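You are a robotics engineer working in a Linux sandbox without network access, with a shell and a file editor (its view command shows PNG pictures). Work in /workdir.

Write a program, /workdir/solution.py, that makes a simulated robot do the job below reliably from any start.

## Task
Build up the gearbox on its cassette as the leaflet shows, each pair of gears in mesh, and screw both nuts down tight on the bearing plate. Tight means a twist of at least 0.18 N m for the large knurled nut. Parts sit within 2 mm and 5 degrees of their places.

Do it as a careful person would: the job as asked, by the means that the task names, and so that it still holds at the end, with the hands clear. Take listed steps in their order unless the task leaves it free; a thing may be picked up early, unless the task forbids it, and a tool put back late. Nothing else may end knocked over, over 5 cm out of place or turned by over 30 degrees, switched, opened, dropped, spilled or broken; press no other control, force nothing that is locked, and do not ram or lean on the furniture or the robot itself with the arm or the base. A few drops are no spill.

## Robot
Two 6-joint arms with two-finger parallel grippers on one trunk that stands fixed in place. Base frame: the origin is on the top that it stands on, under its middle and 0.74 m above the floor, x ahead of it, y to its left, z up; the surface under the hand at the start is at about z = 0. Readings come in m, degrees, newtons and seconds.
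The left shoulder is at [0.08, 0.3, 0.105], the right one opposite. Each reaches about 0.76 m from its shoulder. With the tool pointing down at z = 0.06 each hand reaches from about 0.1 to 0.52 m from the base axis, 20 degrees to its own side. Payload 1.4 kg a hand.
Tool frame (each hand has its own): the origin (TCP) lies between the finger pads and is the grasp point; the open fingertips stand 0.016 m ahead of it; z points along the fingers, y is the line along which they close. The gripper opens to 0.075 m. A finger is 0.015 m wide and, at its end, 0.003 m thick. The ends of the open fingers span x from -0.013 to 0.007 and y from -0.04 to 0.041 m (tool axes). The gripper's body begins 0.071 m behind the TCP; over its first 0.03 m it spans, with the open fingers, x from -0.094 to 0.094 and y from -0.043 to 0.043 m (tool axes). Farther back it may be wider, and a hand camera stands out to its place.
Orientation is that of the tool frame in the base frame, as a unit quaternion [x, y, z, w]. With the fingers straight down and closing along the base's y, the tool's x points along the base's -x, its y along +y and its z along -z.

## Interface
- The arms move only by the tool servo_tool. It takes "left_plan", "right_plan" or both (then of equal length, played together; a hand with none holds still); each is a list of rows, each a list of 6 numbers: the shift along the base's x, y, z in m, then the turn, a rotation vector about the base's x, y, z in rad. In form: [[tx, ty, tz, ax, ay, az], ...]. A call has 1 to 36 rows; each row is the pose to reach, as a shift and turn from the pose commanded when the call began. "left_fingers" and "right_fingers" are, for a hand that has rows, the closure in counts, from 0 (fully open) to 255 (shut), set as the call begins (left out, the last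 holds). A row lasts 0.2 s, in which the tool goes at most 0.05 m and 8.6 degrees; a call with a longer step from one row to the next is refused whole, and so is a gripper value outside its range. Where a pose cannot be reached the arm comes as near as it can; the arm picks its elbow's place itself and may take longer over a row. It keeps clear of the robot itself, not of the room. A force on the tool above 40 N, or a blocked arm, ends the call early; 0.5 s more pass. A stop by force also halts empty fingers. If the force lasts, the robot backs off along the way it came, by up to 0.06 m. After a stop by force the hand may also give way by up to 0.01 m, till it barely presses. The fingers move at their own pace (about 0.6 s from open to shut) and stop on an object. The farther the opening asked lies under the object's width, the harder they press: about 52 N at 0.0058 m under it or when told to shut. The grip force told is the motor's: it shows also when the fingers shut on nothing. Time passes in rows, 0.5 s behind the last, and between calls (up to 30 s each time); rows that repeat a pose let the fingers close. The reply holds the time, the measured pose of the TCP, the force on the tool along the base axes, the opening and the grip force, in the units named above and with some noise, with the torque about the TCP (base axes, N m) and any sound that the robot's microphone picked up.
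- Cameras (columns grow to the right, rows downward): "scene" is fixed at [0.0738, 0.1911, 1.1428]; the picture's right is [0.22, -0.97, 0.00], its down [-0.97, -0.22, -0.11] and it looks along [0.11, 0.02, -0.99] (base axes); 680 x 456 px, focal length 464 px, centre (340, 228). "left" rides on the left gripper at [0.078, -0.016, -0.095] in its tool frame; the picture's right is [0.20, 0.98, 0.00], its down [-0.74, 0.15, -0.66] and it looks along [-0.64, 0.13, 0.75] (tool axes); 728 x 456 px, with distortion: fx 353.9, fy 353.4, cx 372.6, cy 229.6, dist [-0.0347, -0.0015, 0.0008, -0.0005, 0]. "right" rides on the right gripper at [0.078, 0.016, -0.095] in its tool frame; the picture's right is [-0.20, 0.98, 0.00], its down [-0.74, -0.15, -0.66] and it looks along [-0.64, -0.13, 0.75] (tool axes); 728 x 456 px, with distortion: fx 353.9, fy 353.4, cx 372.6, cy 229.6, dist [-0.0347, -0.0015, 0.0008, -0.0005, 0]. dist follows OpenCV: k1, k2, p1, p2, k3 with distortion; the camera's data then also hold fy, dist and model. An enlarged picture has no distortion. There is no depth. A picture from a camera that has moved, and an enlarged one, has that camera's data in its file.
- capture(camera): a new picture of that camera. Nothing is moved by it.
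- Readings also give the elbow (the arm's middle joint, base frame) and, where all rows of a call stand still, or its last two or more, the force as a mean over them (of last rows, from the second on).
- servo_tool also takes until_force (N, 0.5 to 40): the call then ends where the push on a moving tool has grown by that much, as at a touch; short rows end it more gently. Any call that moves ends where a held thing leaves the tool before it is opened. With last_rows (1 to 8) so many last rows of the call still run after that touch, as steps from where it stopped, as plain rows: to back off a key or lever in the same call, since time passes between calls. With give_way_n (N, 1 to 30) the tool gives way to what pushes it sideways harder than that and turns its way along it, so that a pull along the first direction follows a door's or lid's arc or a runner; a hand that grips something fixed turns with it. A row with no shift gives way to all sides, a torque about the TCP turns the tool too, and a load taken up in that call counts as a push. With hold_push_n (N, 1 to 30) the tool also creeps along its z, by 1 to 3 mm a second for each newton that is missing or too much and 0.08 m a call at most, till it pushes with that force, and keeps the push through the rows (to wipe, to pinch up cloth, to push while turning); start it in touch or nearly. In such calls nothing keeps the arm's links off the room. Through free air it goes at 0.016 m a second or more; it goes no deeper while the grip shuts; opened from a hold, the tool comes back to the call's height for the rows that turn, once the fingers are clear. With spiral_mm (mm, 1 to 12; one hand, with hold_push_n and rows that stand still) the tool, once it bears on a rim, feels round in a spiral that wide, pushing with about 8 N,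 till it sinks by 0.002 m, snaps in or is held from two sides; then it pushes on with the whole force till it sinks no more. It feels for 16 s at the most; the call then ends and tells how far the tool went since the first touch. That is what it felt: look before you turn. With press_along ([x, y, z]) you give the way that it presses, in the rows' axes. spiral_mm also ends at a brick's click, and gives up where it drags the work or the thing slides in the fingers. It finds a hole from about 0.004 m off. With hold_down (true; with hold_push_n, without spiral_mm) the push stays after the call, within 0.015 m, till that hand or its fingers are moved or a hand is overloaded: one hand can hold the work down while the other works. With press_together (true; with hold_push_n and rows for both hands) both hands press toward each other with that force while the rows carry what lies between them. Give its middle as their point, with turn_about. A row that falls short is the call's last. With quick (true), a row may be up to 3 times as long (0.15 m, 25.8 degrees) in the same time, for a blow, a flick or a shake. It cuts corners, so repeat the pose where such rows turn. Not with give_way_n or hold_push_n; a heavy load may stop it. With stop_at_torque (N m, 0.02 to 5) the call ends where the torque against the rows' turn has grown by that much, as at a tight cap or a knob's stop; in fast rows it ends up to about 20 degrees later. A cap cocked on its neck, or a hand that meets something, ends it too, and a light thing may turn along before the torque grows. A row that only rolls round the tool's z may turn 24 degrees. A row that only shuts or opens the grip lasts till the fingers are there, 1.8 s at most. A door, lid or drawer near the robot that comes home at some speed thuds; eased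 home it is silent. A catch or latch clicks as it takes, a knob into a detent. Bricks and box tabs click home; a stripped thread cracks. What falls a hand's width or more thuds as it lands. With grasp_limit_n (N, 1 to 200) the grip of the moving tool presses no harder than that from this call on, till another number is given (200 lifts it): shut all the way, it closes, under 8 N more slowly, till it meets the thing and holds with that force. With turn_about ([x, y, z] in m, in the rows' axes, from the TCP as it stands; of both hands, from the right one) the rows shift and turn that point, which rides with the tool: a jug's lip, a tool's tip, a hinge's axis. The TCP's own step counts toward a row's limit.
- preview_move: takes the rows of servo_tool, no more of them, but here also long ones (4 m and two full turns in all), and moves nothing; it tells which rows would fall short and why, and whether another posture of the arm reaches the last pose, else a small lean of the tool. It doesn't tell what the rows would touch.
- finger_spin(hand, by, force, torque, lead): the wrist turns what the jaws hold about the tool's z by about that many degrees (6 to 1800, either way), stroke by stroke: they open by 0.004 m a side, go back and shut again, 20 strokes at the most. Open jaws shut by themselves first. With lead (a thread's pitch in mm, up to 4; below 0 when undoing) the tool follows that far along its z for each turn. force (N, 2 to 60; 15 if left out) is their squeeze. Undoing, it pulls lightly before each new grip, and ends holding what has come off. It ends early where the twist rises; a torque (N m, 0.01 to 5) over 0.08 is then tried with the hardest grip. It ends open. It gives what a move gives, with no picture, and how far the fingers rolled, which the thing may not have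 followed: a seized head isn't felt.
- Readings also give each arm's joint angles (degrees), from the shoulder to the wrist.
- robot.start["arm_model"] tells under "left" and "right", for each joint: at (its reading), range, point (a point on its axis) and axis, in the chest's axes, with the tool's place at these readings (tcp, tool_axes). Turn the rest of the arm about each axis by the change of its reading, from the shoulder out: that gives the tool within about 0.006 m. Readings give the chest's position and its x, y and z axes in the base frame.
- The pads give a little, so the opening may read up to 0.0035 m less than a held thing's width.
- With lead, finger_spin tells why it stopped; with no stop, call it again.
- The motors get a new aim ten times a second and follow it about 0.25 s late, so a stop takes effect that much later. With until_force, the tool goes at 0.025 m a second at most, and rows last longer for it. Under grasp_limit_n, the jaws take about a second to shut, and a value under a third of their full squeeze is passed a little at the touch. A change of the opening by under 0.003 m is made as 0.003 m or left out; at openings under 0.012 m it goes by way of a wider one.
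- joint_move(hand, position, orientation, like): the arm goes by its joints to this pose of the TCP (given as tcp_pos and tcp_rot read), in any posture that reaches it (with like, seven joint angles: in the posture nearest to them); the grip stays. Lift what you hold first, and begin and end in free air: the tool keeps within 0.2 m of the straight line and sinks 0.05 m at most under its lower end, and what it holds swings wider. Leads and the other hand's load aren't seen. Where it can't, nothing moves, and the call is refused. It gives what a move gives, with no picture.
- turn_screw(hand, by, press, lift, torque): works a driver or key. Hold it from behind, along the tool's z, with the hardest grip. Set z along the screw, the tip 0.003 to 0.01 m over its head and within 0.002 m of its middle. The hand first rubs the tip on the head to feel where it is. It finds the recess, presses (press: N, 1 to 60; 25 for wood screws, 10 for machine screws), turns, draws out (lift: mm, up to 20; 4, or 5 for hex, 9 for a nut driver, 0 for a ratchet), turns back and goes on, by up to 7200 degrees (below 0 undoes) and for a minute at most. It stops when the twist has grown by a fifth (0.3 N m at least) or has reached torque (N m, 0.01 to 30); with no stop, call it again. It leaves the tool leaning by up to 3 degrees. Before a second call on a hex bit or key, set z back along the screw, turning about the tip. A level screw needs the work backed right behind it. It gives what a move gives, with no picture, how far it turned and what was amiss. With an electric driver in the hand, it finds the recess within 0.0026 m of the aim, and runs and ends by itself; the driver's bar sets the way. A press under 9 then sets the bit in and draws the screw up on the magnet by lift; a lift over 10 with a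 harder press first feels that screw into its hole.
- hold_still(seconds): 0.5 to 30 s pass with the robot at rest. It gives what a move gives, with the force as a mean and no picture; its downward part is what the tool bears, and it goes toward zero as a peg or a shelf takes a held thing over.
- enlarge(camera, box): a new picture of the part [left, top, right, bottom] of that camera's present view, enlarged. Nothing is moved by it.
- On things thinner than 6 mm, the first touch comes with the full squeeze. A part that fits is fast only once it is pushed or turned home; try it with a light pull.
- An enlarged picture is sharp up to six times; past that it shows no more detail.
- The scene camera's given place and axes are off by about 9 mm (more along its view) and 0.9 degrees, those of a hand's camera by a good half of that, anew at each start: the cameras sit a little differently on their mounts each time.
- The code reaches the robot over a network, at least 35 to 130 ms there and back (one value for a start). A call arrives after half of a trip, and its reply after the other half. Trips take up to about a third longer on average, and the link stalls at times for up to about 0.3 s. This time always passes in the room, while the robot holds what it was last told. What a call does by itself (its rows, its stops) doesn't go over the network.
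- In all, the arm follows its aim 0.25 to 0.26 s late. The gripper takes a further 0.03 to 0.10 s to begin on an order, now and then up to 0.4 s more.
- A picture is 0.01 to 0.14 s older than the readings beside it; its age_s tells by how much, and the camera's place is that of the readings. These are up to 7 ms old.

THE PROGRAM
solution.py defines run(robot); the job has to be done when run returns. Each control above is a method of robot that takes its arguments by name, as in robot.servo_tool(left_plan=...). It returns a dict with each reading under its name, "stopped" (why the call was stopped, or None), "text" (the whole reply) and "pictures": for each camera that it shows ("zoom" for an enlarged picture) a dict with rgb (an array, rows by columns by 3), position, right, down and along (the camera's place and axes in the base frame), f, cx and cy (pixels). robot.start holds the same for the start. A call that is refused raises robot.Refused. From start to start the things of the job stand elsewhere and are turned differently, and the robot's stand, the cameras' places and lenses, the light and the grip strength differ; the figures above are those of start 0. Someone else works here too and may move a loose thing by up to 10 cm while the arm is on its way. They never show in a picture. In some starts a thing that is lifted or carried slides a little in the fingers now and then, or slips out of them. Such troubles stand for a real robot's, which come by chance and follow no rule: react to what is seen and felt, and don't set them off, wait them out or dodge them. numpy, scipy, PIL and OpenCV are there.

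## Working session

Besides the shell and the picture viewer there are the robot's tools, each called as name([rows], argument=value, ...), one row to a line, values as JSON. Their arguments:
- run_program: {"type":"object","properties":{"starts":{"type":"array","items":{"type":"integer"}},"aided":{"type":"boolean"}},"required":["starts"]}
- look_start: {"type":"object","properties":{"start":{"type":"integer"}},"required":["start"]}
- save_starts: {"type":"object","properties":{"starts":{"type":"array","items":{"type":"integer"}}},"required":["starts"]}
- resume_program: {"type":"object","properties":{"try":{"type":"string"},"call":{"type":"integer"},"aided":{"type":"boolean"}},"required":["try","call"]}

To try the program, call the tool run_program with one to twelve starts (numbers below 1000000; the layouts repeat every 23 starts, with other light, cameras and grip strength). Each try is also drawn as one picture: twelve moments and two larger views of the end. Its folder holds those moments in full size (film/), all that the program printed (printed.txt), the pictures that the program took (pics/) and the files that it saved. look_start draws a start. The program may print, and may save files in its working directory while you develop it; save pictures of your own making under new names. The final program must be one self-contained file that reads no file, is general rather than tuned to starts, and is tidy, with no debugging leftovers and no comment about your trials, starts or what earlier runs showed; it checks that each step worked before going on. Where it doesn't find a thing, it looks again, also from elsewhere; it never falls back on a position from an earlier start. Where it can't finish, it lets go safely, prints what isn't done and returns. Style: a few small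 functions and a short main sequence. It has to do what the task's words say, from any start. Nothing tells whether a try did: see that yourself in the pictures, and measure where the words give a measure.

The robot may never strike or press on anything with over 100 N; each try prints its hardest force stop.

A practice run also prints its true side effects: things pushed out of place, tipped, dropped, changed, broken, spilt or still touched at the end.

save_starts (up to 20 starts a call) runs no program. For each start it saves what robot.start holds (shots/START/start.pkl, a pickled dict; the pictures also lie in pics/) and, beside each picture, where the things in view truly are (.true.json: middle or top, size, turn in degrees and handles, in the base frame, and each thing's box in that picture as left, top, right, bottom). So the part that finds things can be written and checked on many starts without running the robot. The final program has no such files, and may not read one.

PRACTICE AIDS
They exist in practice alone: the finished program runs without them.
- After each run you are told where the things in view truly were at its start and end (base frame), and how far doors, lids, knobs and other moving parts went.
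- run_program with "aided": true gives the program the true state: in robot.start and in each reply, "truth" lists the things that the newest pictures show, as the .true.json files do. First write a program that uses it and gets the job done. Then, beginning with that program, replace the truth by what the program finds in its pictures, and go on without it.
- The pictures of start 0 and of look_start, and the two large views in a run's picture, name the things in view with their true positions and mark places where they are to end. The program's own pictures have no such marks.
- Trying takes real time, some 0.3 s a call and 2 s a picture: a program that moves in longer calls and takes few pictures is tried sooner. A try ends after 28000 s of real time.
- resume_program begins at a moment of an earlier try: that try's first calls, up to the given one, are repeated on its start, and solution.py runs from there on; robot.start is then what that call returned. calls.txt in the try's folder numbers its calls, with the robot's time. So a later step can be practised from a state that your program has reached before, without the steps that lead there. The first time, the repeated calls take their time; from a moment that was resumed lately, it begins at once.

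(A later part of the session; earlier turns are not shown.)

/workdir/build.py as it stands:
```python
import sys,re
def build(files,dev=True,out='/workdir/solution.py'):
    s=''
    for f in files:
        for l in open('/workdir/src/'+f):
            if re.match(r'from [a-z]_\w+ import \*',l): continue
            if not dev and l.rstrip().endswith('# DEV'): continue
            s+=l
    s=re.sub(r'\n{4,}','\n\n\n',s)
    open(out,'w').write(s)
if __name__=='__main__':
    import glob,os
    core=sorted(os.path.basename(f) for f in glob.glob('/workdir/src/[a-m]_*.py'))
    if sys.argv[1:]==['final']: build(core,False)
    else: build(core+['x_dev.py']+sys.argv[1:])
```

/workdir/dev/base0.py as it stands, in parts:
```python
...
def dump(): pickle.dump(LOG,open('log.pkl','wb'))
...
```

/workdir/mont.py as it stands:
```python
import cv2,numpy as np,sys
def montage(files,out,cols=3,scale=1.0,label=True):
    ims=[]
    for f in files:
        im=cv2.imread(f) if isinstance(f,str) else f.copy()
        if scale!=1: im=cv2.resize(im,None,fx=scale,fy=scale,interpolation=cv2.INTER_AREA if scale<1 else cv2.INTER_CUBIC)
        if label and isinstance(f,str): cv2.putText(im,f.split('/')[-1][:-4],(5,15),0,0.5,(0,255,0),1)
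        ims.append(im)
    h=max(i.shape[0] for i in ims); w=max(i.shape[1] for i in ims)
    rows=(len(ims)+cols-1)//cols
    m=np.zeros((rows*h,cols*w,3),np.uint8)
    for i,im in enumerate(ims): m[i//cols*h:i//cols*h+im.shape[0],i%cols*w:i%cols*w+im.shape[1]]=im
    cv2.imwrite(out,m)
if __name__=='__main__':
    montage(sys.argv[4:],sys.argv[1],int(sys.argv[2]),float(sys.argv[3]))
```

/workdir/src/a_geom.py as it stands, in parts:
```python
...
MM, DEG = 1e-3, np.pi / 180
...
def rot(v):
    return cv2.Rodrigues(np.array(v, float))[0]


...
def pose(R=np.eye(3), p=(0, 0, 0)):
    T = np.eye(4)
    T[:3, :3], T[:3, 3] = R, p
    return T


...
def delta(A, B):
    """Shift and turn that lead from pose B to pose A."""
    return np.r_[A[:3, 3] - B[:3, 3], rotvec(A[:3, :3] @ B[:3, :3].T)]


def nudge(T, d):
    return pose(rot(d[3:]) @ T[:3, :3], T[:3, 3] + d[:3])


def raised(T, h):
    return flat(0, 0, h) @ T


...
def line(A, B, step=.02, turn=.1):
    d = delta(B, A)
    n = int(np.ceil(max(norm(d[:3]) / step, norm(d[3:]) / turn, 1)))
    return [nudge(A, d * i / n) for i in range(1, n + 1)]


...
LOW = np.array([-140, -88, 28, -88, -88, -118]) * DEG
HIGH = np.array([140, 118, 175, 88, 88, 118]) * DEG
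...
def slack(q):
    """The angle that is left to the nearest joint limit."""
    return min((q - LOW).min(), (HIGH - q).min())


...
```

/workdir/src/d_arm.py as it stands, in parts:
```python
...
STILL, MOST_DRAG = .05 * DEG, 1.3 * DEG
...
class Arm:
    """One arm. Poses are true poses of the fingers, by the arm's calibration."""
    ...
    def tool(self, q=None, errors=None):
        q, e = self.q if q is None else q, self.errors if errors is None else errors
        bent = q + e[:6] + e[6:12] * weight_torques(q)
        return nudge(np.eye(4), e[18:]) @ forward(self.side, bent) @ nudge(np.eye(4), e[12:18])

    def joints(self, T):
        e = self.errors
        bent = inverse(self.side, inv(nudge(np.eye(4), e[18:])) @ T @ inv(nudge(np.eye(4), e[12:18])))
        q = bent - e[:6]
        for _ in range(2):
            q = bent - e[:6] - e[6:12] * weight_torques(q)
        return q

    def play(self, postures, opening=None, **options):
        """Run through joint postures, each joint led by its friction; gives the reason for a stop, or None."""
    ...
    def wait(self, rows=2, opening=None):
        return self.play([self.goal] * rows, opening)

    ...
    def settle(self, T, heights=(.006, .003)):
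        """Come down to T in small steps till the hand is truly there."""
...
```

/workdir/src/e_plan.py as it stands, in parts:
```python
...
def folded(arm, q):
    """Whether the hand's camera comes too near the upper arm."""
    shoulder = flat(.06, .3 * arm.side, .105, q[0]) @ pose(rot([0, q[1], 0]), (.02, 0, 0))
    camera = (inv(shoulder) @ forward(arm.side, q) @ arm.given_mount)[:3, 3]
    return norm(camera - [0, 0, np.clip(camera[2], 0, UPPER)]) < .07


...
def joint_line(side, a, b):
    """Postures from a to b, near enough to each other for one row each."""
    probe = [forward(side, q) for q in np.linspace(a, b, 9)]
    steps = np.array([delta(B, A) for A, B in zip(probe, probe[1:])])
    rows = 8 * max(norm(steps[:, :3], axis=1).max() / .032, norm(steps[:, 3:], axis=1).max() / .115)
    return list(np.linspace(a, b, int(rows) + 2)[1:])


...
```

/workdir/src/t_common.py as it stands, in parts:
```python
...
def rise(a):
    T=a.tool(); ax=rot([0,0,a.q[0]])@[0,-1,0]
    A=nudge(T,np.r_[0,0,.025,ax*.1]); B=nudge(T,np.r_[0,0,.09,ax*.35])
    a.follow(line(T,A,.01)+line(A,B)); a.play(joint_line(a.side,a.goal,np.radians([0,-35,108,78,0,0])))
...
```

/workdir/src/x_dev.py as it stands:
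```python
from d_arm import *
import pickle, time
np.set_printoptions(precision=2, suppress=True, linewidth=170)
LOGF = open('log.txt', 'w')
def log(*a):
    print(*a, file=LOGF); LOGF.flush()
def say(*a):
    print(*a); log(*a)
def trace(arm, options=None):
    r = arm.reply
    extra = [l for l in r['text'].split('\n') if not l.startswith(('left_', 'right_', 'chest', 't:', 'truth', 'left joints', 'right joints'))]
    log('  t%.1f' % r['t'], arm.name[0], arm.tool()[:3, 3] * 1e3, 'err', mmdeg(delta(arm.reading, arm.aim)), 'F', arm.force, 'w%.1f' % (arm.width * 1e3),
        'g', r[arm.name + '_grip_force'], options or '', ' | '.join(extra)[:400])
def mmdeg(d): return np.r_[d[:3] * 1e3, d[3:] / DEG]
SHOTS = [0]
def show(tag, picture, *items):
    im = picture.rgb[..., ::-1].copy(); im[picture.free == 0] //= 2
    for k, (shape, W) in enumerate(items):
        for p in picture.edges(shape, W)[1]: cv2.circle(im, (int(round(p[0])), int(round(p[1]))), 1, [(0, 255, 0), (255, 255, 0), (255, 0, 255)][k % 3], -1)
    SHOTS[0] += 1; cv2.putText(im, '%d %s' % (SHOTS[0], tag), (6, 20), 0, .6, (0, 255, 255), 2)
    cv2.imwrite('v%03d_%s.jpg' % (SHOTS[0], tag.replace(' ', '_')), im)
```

View /workdir/view/a.png

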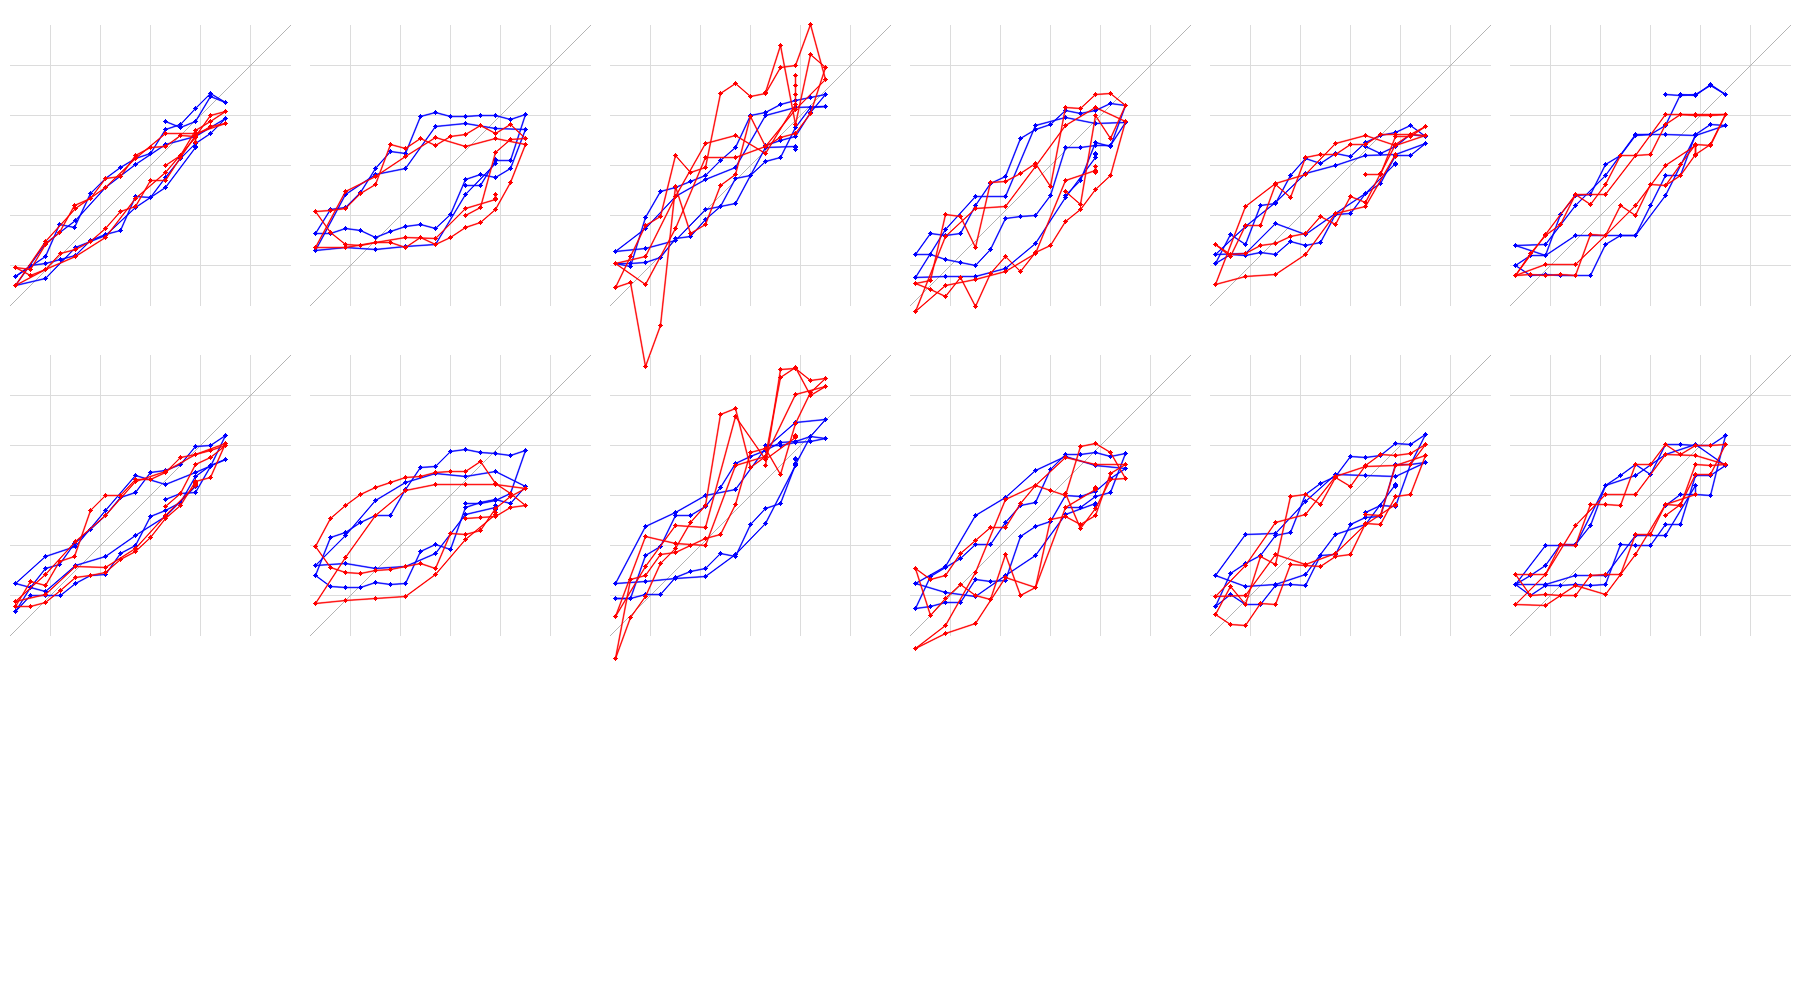

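```bash
cd /workdir && cat > src/t_5.py <<'E'
def run(robot):
    a=Arm(robot,'left'); rise(a); rng=np.random.default_rng(1); D=np.outer([1,-1],[.2,.52,.3,.3,.33,.3])*DEG; n=0; out=[]
    global STILL
    while n<9:
        p=[rng.uniform(.22,.4),rng.uniform(.0,.45),rng.uniform(.18,.2)]
        T=pose(rot([0,0,rng.uniform(0,6.28)])@rot([0,np.pi-rng.choice([10,20,30])*DEG,0]),p); q=a.joints(raised(T,.025))
        if min(slack(q),slack(a.joints(T)))<.09 or folded(a,q): continue
        n+=1; away=np.clip(q+rng.uniform(-.15,.15,6)+[0,-.15,0,0,0,0],LOW+.04,HIGH-.04); T0=nudge(raised(T,.025),np.r_[rng.normal(0,.002,2),0,0,0,0])
        for v,(k,still,gain) in enumerate(((0,.05,.9),(.7,.05,.8),(.7,.15,.8),(1,.1,.6))):
            a.drag=D*k; STILL=still*DEG; a.play(joint_line(1,a.goal,away)+joint_line(1,away,a.joints(T0))); a.wait(); trim=np.zeros(6); ms=[]
            last=T0
            for h in (8,4,0,0,0,-4):
                X=raised(T,h*MM); way=[a.joints(t)+trim for t in line(last,X,.006)]; last=X
                a.play(way+way[-1:]); ms.append(mmdeg(delta(a.tool(),X))); trim+=gain*(a.joints(X)-a.q)
            out.append((v,ms))
    pickle.dump(out,open('settle.pkl','wb'))
E
python3 build.py t_common.py t_5.py; cat > dev/s3.py <<'E'
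import pickle,glob,numpy as np,sys
np.set_printoptions(precision=2,suppress=True,linewidth=170)
O=[x for f in glob.glob('/workdir/runs/%s*/settle.pkl'%sys.argv[1]) for x in pickle.load(open(f,'rb'))]
for v in sorted({o[0] for o in O}):
    M=np.array([m for k,m in O if k==v]); L=np.hypot(M[...,0],M[...,1])
    print(v,len(M),'lat rms',np.sqrt((L**2).mean(0)),'max',L.max(0)); print('    z mean',M[...,2].mean(0),'sd',M[...,2].std(0),'min',M[...,2].min(0),'rot',np.sqrt((M[...,3:]**2).sum(-1).mean(0)))
E
```

```text
(no output)
```

run_program(starts=[7,11,30], aided=true)

```text
start 7: the program ran to its end; ended at 346 s after 290 calls; force stops 0; side effects: none; picture: runs/025_start7/film.png
truly, at the start (base frame, m): ball bearing middle [0.213, 0.077, 0.005], turned -178.0 degrees; ball bearing middle [0.187, 0.273, 0.005], turned -10.0 degrees; input shaft middle [0.269, 0.276, 0.054], turned -60.0 degrees; output shaft middle [0.419, 0.247, 0.059], turned -123.0 degrees; white banded output gear middle [0.193, 0.166, 0.01], turned 27.0 degrees; yellow banded output gear middle [0.335, -0.134, 0.01], turned -174.0 degrees; yellow banded input gear middle [0.406, 0.164, 0.01], turned 168.0 degrees; red banded output gear middle [0.421, -0.025, 0.01], turned -127.0 degrees; red banded input gear middle [0.456, 0.461, 0.01], turned 146.0 degrees; blue banded output gear middle [0.321, -0.266, 0.01], turned 167.0 degrees; blue banded input gear middle [0.254, 0.491, 0.01], turned 2.0 degrees; bearing plate middle [0.214, -0.015, 0.006], turned 171.0 degrees; large knurled nut middle [0.436, 0.091, 0.008], turned -129.0 degrees; large knurled nut middle [0.469, -0.136, 0.008], turned 156.0 degrees; shaft block middle [0.434, 0.27, 0.012], turned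 -123.0 degrees; gearbox leaflet middle [0.631, 0.108, 0.133], turned -90.0 degrees
truly, at the end (base frame, m): ball bearing middle [0.213, 0.077, 0.005], turned -178.0 degrees; ball bearing middle [0.187, 0.273, 0.005], turned -10.0 degrees; input shaft middle [0.269, 0.276, 0.054], turned -60.0 degrees; output shaft middle [0.419, 0.247, 0.059], turned -123.0 degrees; white banded output gear middle [0.193, 0.166, 0.01], turned 27.0 degrees; yellow banded output gear middle [0.335, -0.134, 0.01], turned -174.0 degrees; yellow banded input gear middle [0.406, 0.164, 0.01], turned 168.0 degrees; red banded output gear middle [0.421, -0.025, 0.01], turned -127.0 degrees; red banded input gear middle [0.456, 0.461, 0.01], turned 146.0 degrees; blue banded output gear middle [0.321, -0.266, 0.01], turned 167.0 degrees; bearing plate middle [0.214, -0.015, 0.006], turned 171.0 degrees; large knurled nut middle [0.436, 0.091, 0.008], turned -129.0 degrees; large knurled nut middle [0.469, -0.136, 0.008], turned 156.0 degrees; blue relay middle [0.294, 0.558, 0.022], turned -90.0 degrees; shaft block middle [0.434, 0.27, 0.012], turned -123.0 degrees; ignition module middle [0.377, 0.598, 0.031], turned -90.0 degrees

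start 11: the program ran to its end; ended at 353 s after 290 calls; force stops 0; side effects: none; picture: runs/025_start11/film.png
truly, at the start (base frame, m): ball bearing middle [0.17, 0.019, 0.005], turned -136.0 degrees; ball bearing middle [0.364, 0.436, 0.005], turned -158.0 degrees; input shaft middle [0.479, 0.423, 0.054], turned -99.0 degrees; output shaft middle [0.386, 0.296, 0.059], turned -102.0 degrees; white banded output gear middle [0.31, -0.002, 0.01], turned 86.0 degrees; yellow banded output gear middle [0.307, -0.191, 0.01], turned -165.0 degrees; yellow banded input gear middle [0.164, 0.253, 0.01], turned -31.0 degrees; red banded output gear middle [0.428, 0.142, 0.01], turned -84.0 degrees; red banded input gear middle [0.436, 0.552, 0.01], turned -53.0 degrees; blue banded output gear middle [0.181, 0.158, 0.01], turned 10.0 degrees; blue banded input gear middle [0.18, 0.339, 0.01], turned 117.0 degrees; bearing plate middle [0.415, -0.053, 0.006], turned -111.0 degrees; large knurled nut middle [0.118, 0.454, 0.008], turned -91.0 degrees; large knurled nut middle [0.411, 0.225, 0.008], turned -109.0 degrees; shaft block middle [0.391, 0.323, 0.012], turned -102.0 degrees; gearbox leaflet middle [0.601, 0.178, 0.133], turned -89.0 degrees
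truly, at the end (base frame, m): ball bearing middle [0.17, 0.019, 0.005], turned -136.0 degrees; ball bearing middle [0.364, 0.436, 0.005], turned -158.0 degrees; input shaft middle [0.479, 0.423, 0.054], turned -99.0 degrees; output shaft middle [0.386, 0.296, 0.059], turned -102.0 degrees; white banded output gear middle [0.31, -0.002, 0.01], turned 86.0 degrees; yellow banded output gear middle [0.307, -0.191, 0.01], turned -165.0 degrees; yellow banded input gear middle [0.164, 0.253, 0.01], turned -31.0 degrees; red banded output gear middle [0.428, 0.142, 0.01], turned -84.0 degrees; red banded input gear middle [0.436, 0.552, 0.01], turned -53.0 degrees; blue banded input gear middle [0.18, 0.339, 0.01], turned 117.0 degrees; bearing plate middle [0.415, -0.053, 0.006], turned -111.0 degrees; large knurled nut middle [0.118, 0.454, 0.008], turned -91.0 degrees; large knurled nut middle [0.411, 0.225, 0.008], turned -109.0 degrees; shaft block middle [0.391, 0.323, 0.012], turned -102.0 degrees; blue relay middle [0.294, 0.608, 0.022], turned -90.0 degrees; ignition module middle [0.377, 0.648, 0.031], turned -90.0 degrees

start 30: the program ran to its end; ended at 354 s after 290 calls; force stops 0; side effects: none; picture: runs/025_start30/film.png
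truly, at the start (base frame, m): ball bearing middle [0.213, 0.077, 0.005], turned -178.0 degrees; ball bearing middle [0.187, 0.273, 0.005], turned -10.0 degrees; input shaft middle [0.269, 0.276, 0.054], turned -60.0 degrees; output shaft middle [0.419, 0.247, 0.059], turned -123.0 degrees; white banded output gear middle [0.193, 0.166, 0.01], turned 27.0 degrees; yellow banded output gear middle [0.335, -0.134, 0.01], turned -174.0 degrees; yellow banded input gear middle [0.406, 0.164, 0.01], turned 168.0 degrees; red banded output gear middle [0.421, -0.025, 0.01], turned -127.0 degrees; red banded input gear middle [0.456, 0.461, 0.01], turned 146.0 degrees; blue banded output gear middle [0.321, -0.266, 0.01], turned 167.0 degrees; blue banded input gear middle [0.254, 0.491, 0.01], turned 2.0 degrees; bearing plate middle [0.214, -0.015, 0.006], turned 171.0 degrees; large knurled nut middle [0.436, 0.091, 0.008], turned -129.0 degrees; large knurled nut middle [0.469, -0.136, 0.008], turned 156.0 degrees; shaft block middle [0.434, 0.27, 0.012], turned -123.0 degrees; gearbox leaflet middle [0.631, 0.108, 0.133], turned -90.0 degrees
truly, at the end (base frame, m): ball bearing middle [0.213, 0.077, 0.005], turned -178.0 degrees; ball bearing middle [0.187, 0.273, 0.005], turned -10.0 degrees; input shaft middle [0.269, 0.276, 0.054], turned -60.0 degrees; output shaft middle [0.419, 0.247, 0.059], turned -123.0 degrees; white banded output gear middle [0.193, 0.166, 0.01], turned 27.0 degrees; yellow banded output gear middle [0.335, -0.134, 0.01], turned -174.0 degrees; yellow banded input gear middle [0.406, 0.164, 0.01], turned 168.0 degrees; red banded output gear middle [0.421, -0.025, 0.01], turned -127.0 degrees; red banded input gear middle [0.456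, 0.461, 0.01], turned 146.0 degrees; blue banded output gear middle [0.321, -0.266, 0.01], turned 167.0 degrees; bearing plate middle [0.214, -0.015, 0.006], turned 171.0 degrees; large knurled nut middle [0.436, 0.091, 0.008], turned -129.0 degrees; large knurled nut middle [0.469, -0.136, 0.008], turned 156.0 degrees; blue relay middle [0.294, 0.558, 0.022], turned -90.0 degrees; shaft block middle [0.434, 0.27, 0.012], turned -123.0 degrees; ignition module middle [0.377, 0.598, 0.031], turned -90.0 degrees
```

```bash
cd /workdir && python3 dev/s3.py 025
```

```text
0 27 lat rms [1.73 0.76 0.71 0.72 0.73 0.69] max [3.29 1.49 1.33 1.57 1.53 1.64]
    z mean [-0.37 -0.16 -0.14 -0.48 -0.33  1.45] sd [1.87 0.85 0.91 1.03 0.89 1.27] min [-2.99 -2.07 -3.54 -3.84 -3.04 -1.22] rot [0.82 0.3  0.31 0.34 0.32 0.31]
1 27 lat rms [1.07 0.76 0.69 0.59 0.77 0.97] max [2.05 1.39 1.57 1.   1.83 1.85]
    z mean [ 0.17 -0.11  0.2  -0.57 -0.77  1.39] sd [1.2  0.73 0.7  0.68 0.81 1.15] min [-2.01 -2.74 -1.04 -2.21 -2.11 -1.49] rot [0.44 0.23 0.26 0.25 0.25 0.29]
2 27 lat rms [1.12 0.87 0.74 0.86 0.96 1.05] max [2.56 1.74 1.45 2.49 1.84 2.13]
    z mean [-0.03 -0.17  0.1  -0.38 -0.56  1.12] sd [0.97 0.59 0.57 0.65 0.64 1.3 ] min [-1.82 -1.64 -0.74 -1.53 -1.87 -1.51] rot [0.42 0.27 0.26 0.26 0.32 0.35]
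3 27 lat rms [1.03 0.73 0.78 0.79 0.78 0.97] max [1.74 1.56 2.15 1.69 1.72 1.62]
    z mean [ 0.28 -0.03  0.29 -0.37 -0.94  0.77] sd [0.81 0.77 0.71 0.62 0.95 0.96] min [-1.29 -2.04 -0.93 -1.52 -3.09 -1.  ] rot [0.36 0.28 0.26 0.28 0.37 0.28]
```

```bash
cd /workdir
python3 mont.py view/a.png 4 0.66 $(for i in 0 1 2 3 4 5 6 8 9 10 13 16 18 19 21 22; do echo shots/$i/pics/000_scene.png; done); python3 - <<'E'
import json,numpy as np
for i in range(0,40,1):
    d=json.load(open(f'/workdir/shots/{i}/pics/000_scene.json')); print(i,np.round(d['position'],2),np.round(d['along'],2),np.round(d['right'],2),round(d['f']))
E
```

```text
0 [0.07 0.19 1.14] [ 0.11  0.02 -0.99] [ 0.22 -0.98  0.  ] 464
1 [-0.13  0.42  1.39] [ 0.27 -0.13 -0.95] [-0.44 -0.9   0.  ] 626
2 [-0.6   0.91  0.65] [ 0.73 -0.57 -0.39] [-0.61 -0.79  0.  ] 626
3 [-0.03  0.29  1.05] [ 0.26 -0.09 -0.96] [-0.34 -0.94  0.  ] 502
4 [-0.19 -0.32  0.92] [ 0.39  0.43 -0.81] [ 0.74 -0.67  0.  ] 554
5 [-0.15  0.97  1.07] [ 0.3  -0.65 -0.7 ] [-0.91 -0.42  0.  ] 626
6 [-0.57  1.24  1.09] [ 0.49 -0.66 -0.56] [-0.8 -0.6  0. ] 626
7 [0.06 0.12 1.12] [ 0.2  -0.06 -0.98] [-0.3  -0.96  0.  ] 597
8 [ 0.07 -0.05  1.1 ] [ 0.27  0.19 -0.94] [ 0.59 -0.81  0.  ] 626
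9 [-0.48  0.86  0.94] [ 0.6  -0.52 -0.61] [-0.65 -0.76  0.  ] 626
10 [0.   0.06 1.14] [ 0.19  0.01 -0.98] [ 0.04 -1.    0.  ] 495
11 [-0.04  0.66  1.01] [ 0.27 -0.45 -0.85] [-0.86 -0.51  0.  ] 573
12 [-0.58  1.23  1.16] [ 0.52 -0.61 -0.59] [-0.76 -0.65  0.  ] 626
13 [-0.14  0.32  1.  ] [ 0.32 -0.54 -0.78] [-0.86 -0.51  0.  ] 626
14 [-0.37  1.18  0.51] [ 0.52 -0.79 -0.31] [-0.83 -0.55  0.  ] 626
15 [-0.65  1.32  1.08] [ 0.54 -0.64 -0.55] [-0.76 -0.65  0.  ] 626
16 [-0.3   0.44  0.78] [ 0.49 -0.66 -0.57] [-0.81 -0.59  0.  ] 626
17 [-0.15 -0.35  0.88] [ 0.41  0.45 -0.79] [ 0.73 -0.68  0.  ] 515
18 [-0.1   0.46  0.83] [ 0.31 -0.65 -0.69] [-0.9  -0.43  0.  ] 626
19 [-0.35  0.91  1.51] [ 0.36 -0.44 -0.82] [-0.77 -0.63  0.  ] 626
20 [0.09 0.   1.11] [ 0.15  0.12 -0.98] [ 0.61 -0.8   0.  ] 466
21 [-0.31 -0.16  1.43] [ 0.38 -0.04 -0.93] [-0.11 -0.99  0.  ] 626
22 [-0.65  1.48  1.57] [ 0.43 -0.61 -0.67] [-0.82 -0.57  0.  ] 626
23 [-0.18 -0.31  0.94] [ 0.37  0.46 -0.81] [ 0.78 -0.62  0.  ] 626
24 [-0.03  0.37  1.05] [ 0.27 -0.09 -0.96] [-0.31 -0.95  0.  ] 490
25 [-0.54  0.88  0.81] [ 0.67 -0.54 -0.51] [-0.63 -0.78  0.  ] 626
26 [-0.81  1.39  1.58] [ 0.5  -0.55 -0.67] [-0.74 -0.67  0.  ] 626
27 [-0.16 -0.32  0.92] [ 0.41  0.4  -0.82] [ 0.69 -0.72  0.  ] 560
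28 [-0.07  0.32  1.43] [ 0.25 -0.18 -0.95] [-0.58 -0.82  0.  ] 626
29 [-0.42  1.25  1.19] [ 0.4  -0.67 -0.62] [-0.86 -0.51  0.  ] 626
30 [-0.05 -0.04  1.44] [ 0.25  0.08 -0.97] [ 0.31 -0.95  0.  ] 626
31 [-0.01 -0.04  1.09] [ 0.32  0.13 -0.94] [ 0.38 -0.93  0.  ] 599
32 [ 0.07 -0.17  1.07] [ 0.17  0.32 -0.93] [ 0.88 -0.47  0.  ] 582
33 [0.03 0.13 1.15] [ 0.16 -0.08 -0.98] [-0.43 -0.9   0.  ] 534
34 [-0.15  0.78  0.86] [ 0.38 -0.56 -0.73] [-0.83 -0.56  0.  ] 600
35 [-0.37  0.88  1.03] [ 0.51 -0.54 -0.67] [-0.73 -0.69  0.  ] 626
36 [-0.4   0.55  1.17] [ 0.44 -0.56 -0.7 ] [-0.78 -0.62  0.  ] 626
37 [-0.14 -0.28  0.93] [ 0.38  0.41 -0.82] [ 0.73 -0.68  0.  ] 616
38 [0.07 1.07 0.36] [ 0.24 -0.93 -0.27] [-0.97 -0.25  0.  ] 623
39 [-0.11  0.43  0.91] [ 0.29 -0.66 -0.69] [-0.92 -0.4   0.  ] 603
```

View /workdir/view/a.png

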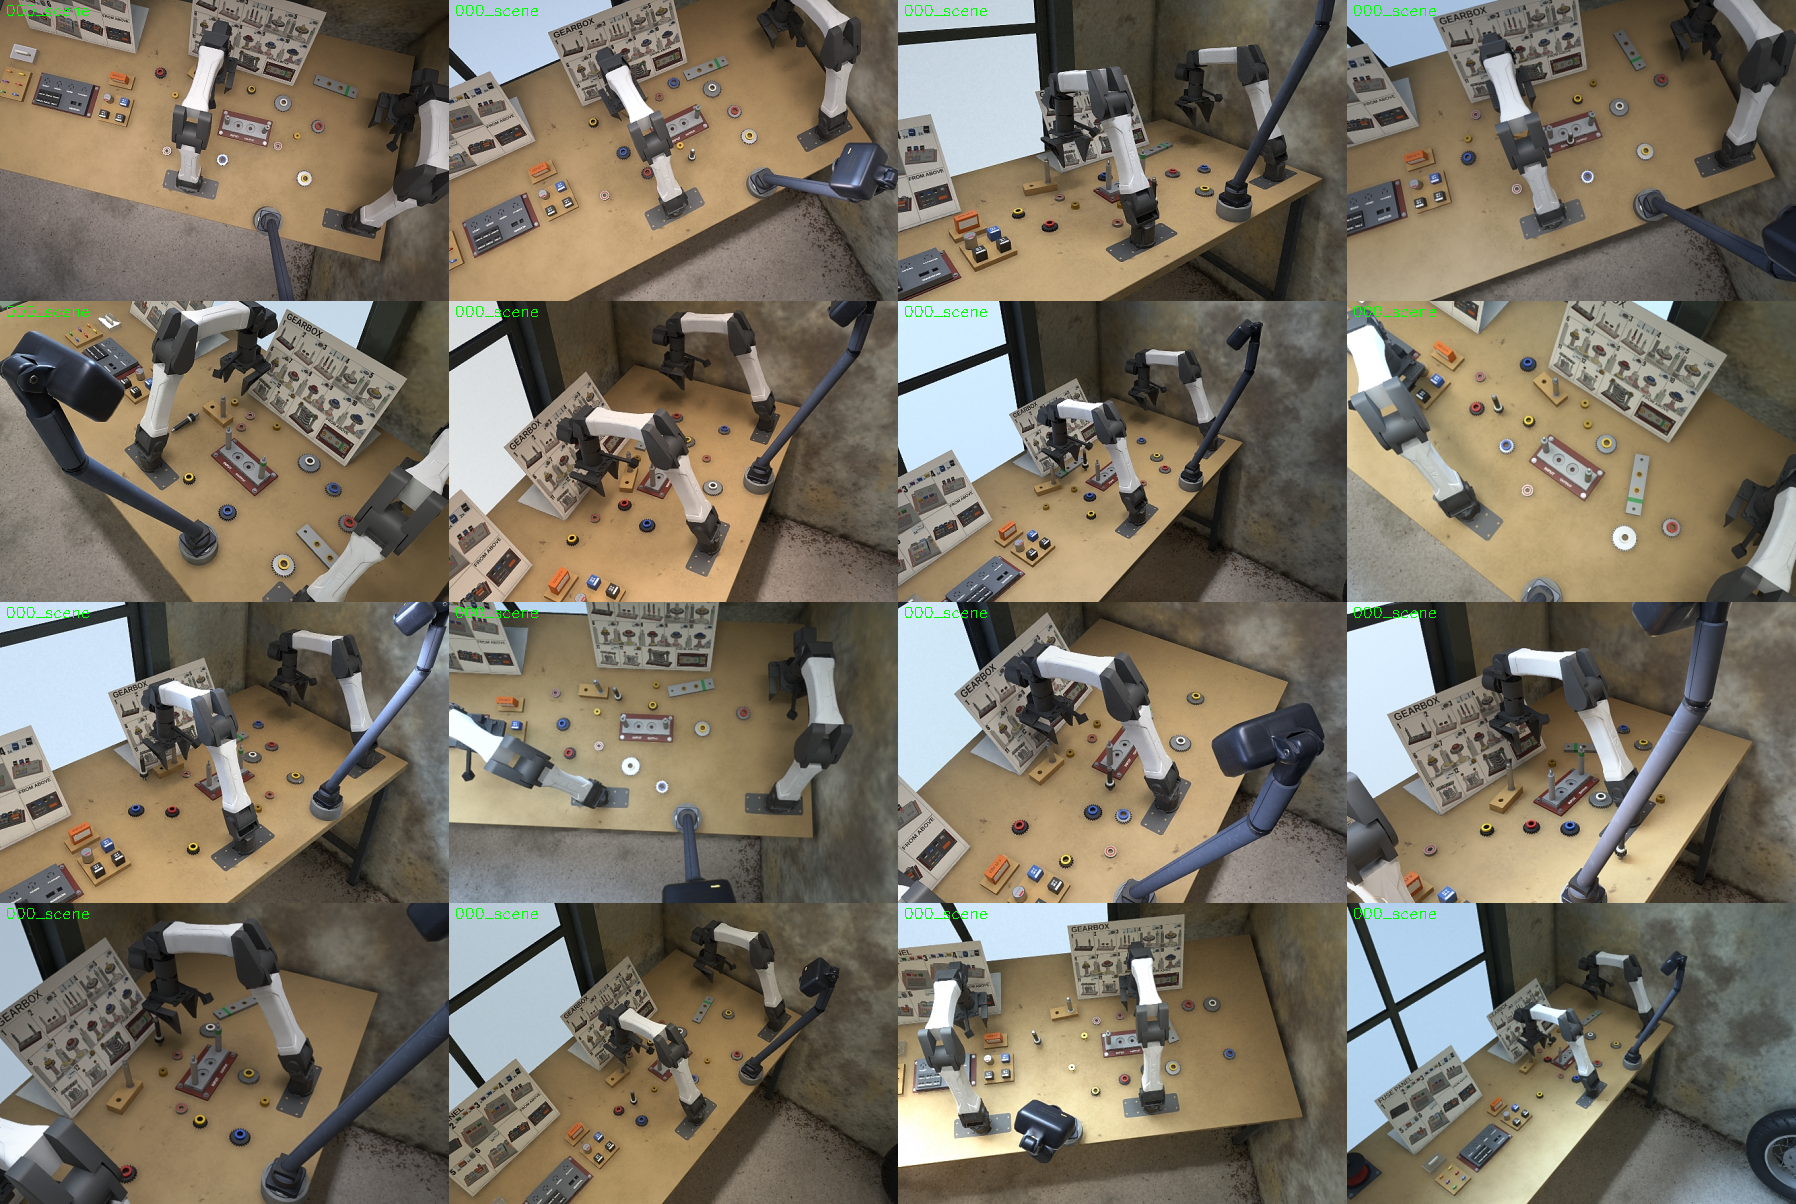

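```bash
cd /workdir && cat > dev/r1.py <<'E'
import sys; sys.path[:0]=['/workdir/src','/workdir']
from c_parts import *
from mont import montage
import pickle
ims=[]
for s in (4,16,21):
    L=pickle.load(open(f'/workdir/runs/011_start{s}/log.pkl','rb')); L=L[0] if isinstance(L,tuple) else L
    if s==4: print(len(L),[(l['tag'],l['pic']['rgb'].shape,round(l['pic']['f'])) for l in L[:6]])
    for st in range(0,len(L),4):
        if st//4 not in ((0,1,2,3) if s==4 else (4,5,6,7)): continue
        t=[l['pic']['rgb'][...,::-1] for l in L[st:st+4]]
        h=min(x.shape[0] for x in t); ims.append(cv2.resize(np.vstack([np.hstack([t[0][:h],t[1][:h]]),np.hstack([t[2][:h],t[3][:h]])]),(480,300),interpolation=cv2.INTER_AREA))
montage(ims,'/workdir/view/a.png',4)
E
python3 dev/r1.py; python3 - <<'E'
import pickle,numpy as np
L=pickle.load(open('/workdir/layouts.pkl','rb'))
for k in range(23):
    t=L[k]; t=t if isinstance(t,list) else list(t.values())
    lf=[x for x in t if x['name']=='gearbox leaflet']; oth={x['name']:np.round(x['centre'],3).tolist() for x in t if x['name'] in('relay holder','ignition module')}
    P=np.array([x['centre'] for x in t if any(w in x['name'] for w in('gear ','banded','bearing','shaft','nut'))])
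    print(k,[(x['centre'],x['yaw']) for x in lf],oth,len(P),P[:,:2].min(0),P[:,:2].max(0))
print({x['name']:x.get('size') for t in L.values() for x in (t if isinstance(t,list) else t.values())} if isinstance(L,dict) else {x['name']:x.get('size') for t in L for x in t})
E
```

```text
32 [('survey', (453, 728, 3), 655), ('survey', (453, 728, 3), 657), ('survey', (453, 728, 3), 660), ('survey', (453, 728, 3), 661), ('survey', (453, 728, 3), 655), ('survey', (453, 728, 3), 657)]
0 [([0.623, 0.217, 0.133], -93.0)] {} 15 [ 0.159 -0.146] [0.552 0.515]
1 [([0.629, 0.215, 0.133], -92.0)] {} 15 [ 0.167 -0.05 ] [0.473 0.491]
2 [([0.635, 0.056, 0.133], -89.0)] {} 14 [ 0.135 -0.149] [0.482 0.504]
3 [([0.614, 0.232, 0.133], -90.0)] {'ignition module': [0.377, 0.648, 0.031]} 15 [ 0.15  -0.211] [0.54  0.499]
4 [([0.581, 0.108, 0.133], -90.0)] {} 14 [ 0.109 -0.23 ] [0.445 0.351]
5 [([0.602, 0.199, 0.133], -89.0)] {'ignition module': [0.377, 0.598, 0.031]} 15 [ 0.131 -0.207] [0.453 0.46 ]
6 [([0.628, 0.124, 0.133], -89.0)] {'ignition module': [0.377, 0.648, 0.031]} 13 [ 0.137 -0.145] [0.479 0.459]
7 [([0.631, 0.108, 0.133], -90.0)] {} 15 [ 0.187 -0.266] [0.469 0.491]
8 [] {} 14 [ 0.195 -0.168] [0.502 0.527]
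9 [([0.629, 0.148, 0.133], -88.0)] {} 15 [ 0.138 -0.175] [0.496 0.465]
10 [] {} 14 [ 0.103 -0.193] [0.474 0.493]
11 [([0.601, 0.178, 0.133], -89.0)] {} 15 [ 0.118 -0.191] [0.479 0.552]
12 [([0.631, 0.158, 0.133], -90.0)] {} 15 [ 0.115 -0.181] [0.472 0.533]
13 [([0.578, -0.375, 0.133], -88.0)] {'ignition module': [0.327, 0.098, 0.031]} 14 [ 0.119 -0.728] [ 0.418 -0.012]
14 [([0.631, 0.143, 0.133], -90.0)] {'ignition module': [0.377, 0.648, 0.031]} 15 [ 0.156 -0.195] [0.486 0.502]
15 [([0.631, 0.158, 0.133], -90.0)] {} 15 [ 0.166 -0.212] [0.508 0.512]
16 [([0.561, -0.229, 0.133], -94.0)] {'ignition module': [0.327, 0.198, 0.031]} 13 [ 0.009 -0.681] [0.4   0.086]
17 [([0.557, 0.079, 0.133], -92.0)] {} 15 [ 0.091 -0.236] [0.407 0.431]
18 [] {'ignition module': [0.377, 0.248, 0.031]} 13 [ 0.126 -0.545] [0.49  0.116]
19 [([0.627, 0.18, 0.133], -86.0)] {} 15 [ 0.102 -0.22 ] [0.477 0.471]
20 [([0.631, 0.108, 0.133], -90.0)] {} 15 [ 0.146 -0.283] [0.452 0.496]
21 [] {'ignition module': [0.377, 0.248, 0.031]} 14 [ 0.134 -0.621] [0.467 0.088]
22 [([0.616, 0.163, 0.133], -88.0)] {} 14 [ 0.146 -0.201] [0.482 0.465]
{'ball bearing': [0.032, 0.032, 0.01], 'input shaft': [0.029, 0.03, 0.109], 'output shaft': [0.022, 0.022, 0.109], 'white banded output gear': [0.07, 0.07, 0.019], 'yellow banded output gear': [0.062, 0.062, 0.019], 'yellow banded input gear': [0.037, 0.038, 0.019], 'red banded output gear': [0.054, 0.054, 0.019], 'red banded input gear': [0.046, 0.046, 0.019], 'blue banded output gear': [0.048, 0.047, 0.019], 'bearing plate': [0.168, 0.04, 0.012], 'large knurled nut': [0.026, 0.026, 0.015], 'shaft block': [0.104, 0.044, 0.024], 'gearbox leaflet': [0.42, 0.193, 0.265], 'blue relay': [0.028, 0.028, 0.037], 'blue banded input gear': [0.052, 0.052, 0.019], 'ignition module':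 [0.058, 0.024, 0.055], 'black relay': [0.028, 0.028, 0.037], 'fuse panel leaflet': [0.42, 0.193, 0.265], 'ignition holder': [0.088, 0.052, 0.014]}
```

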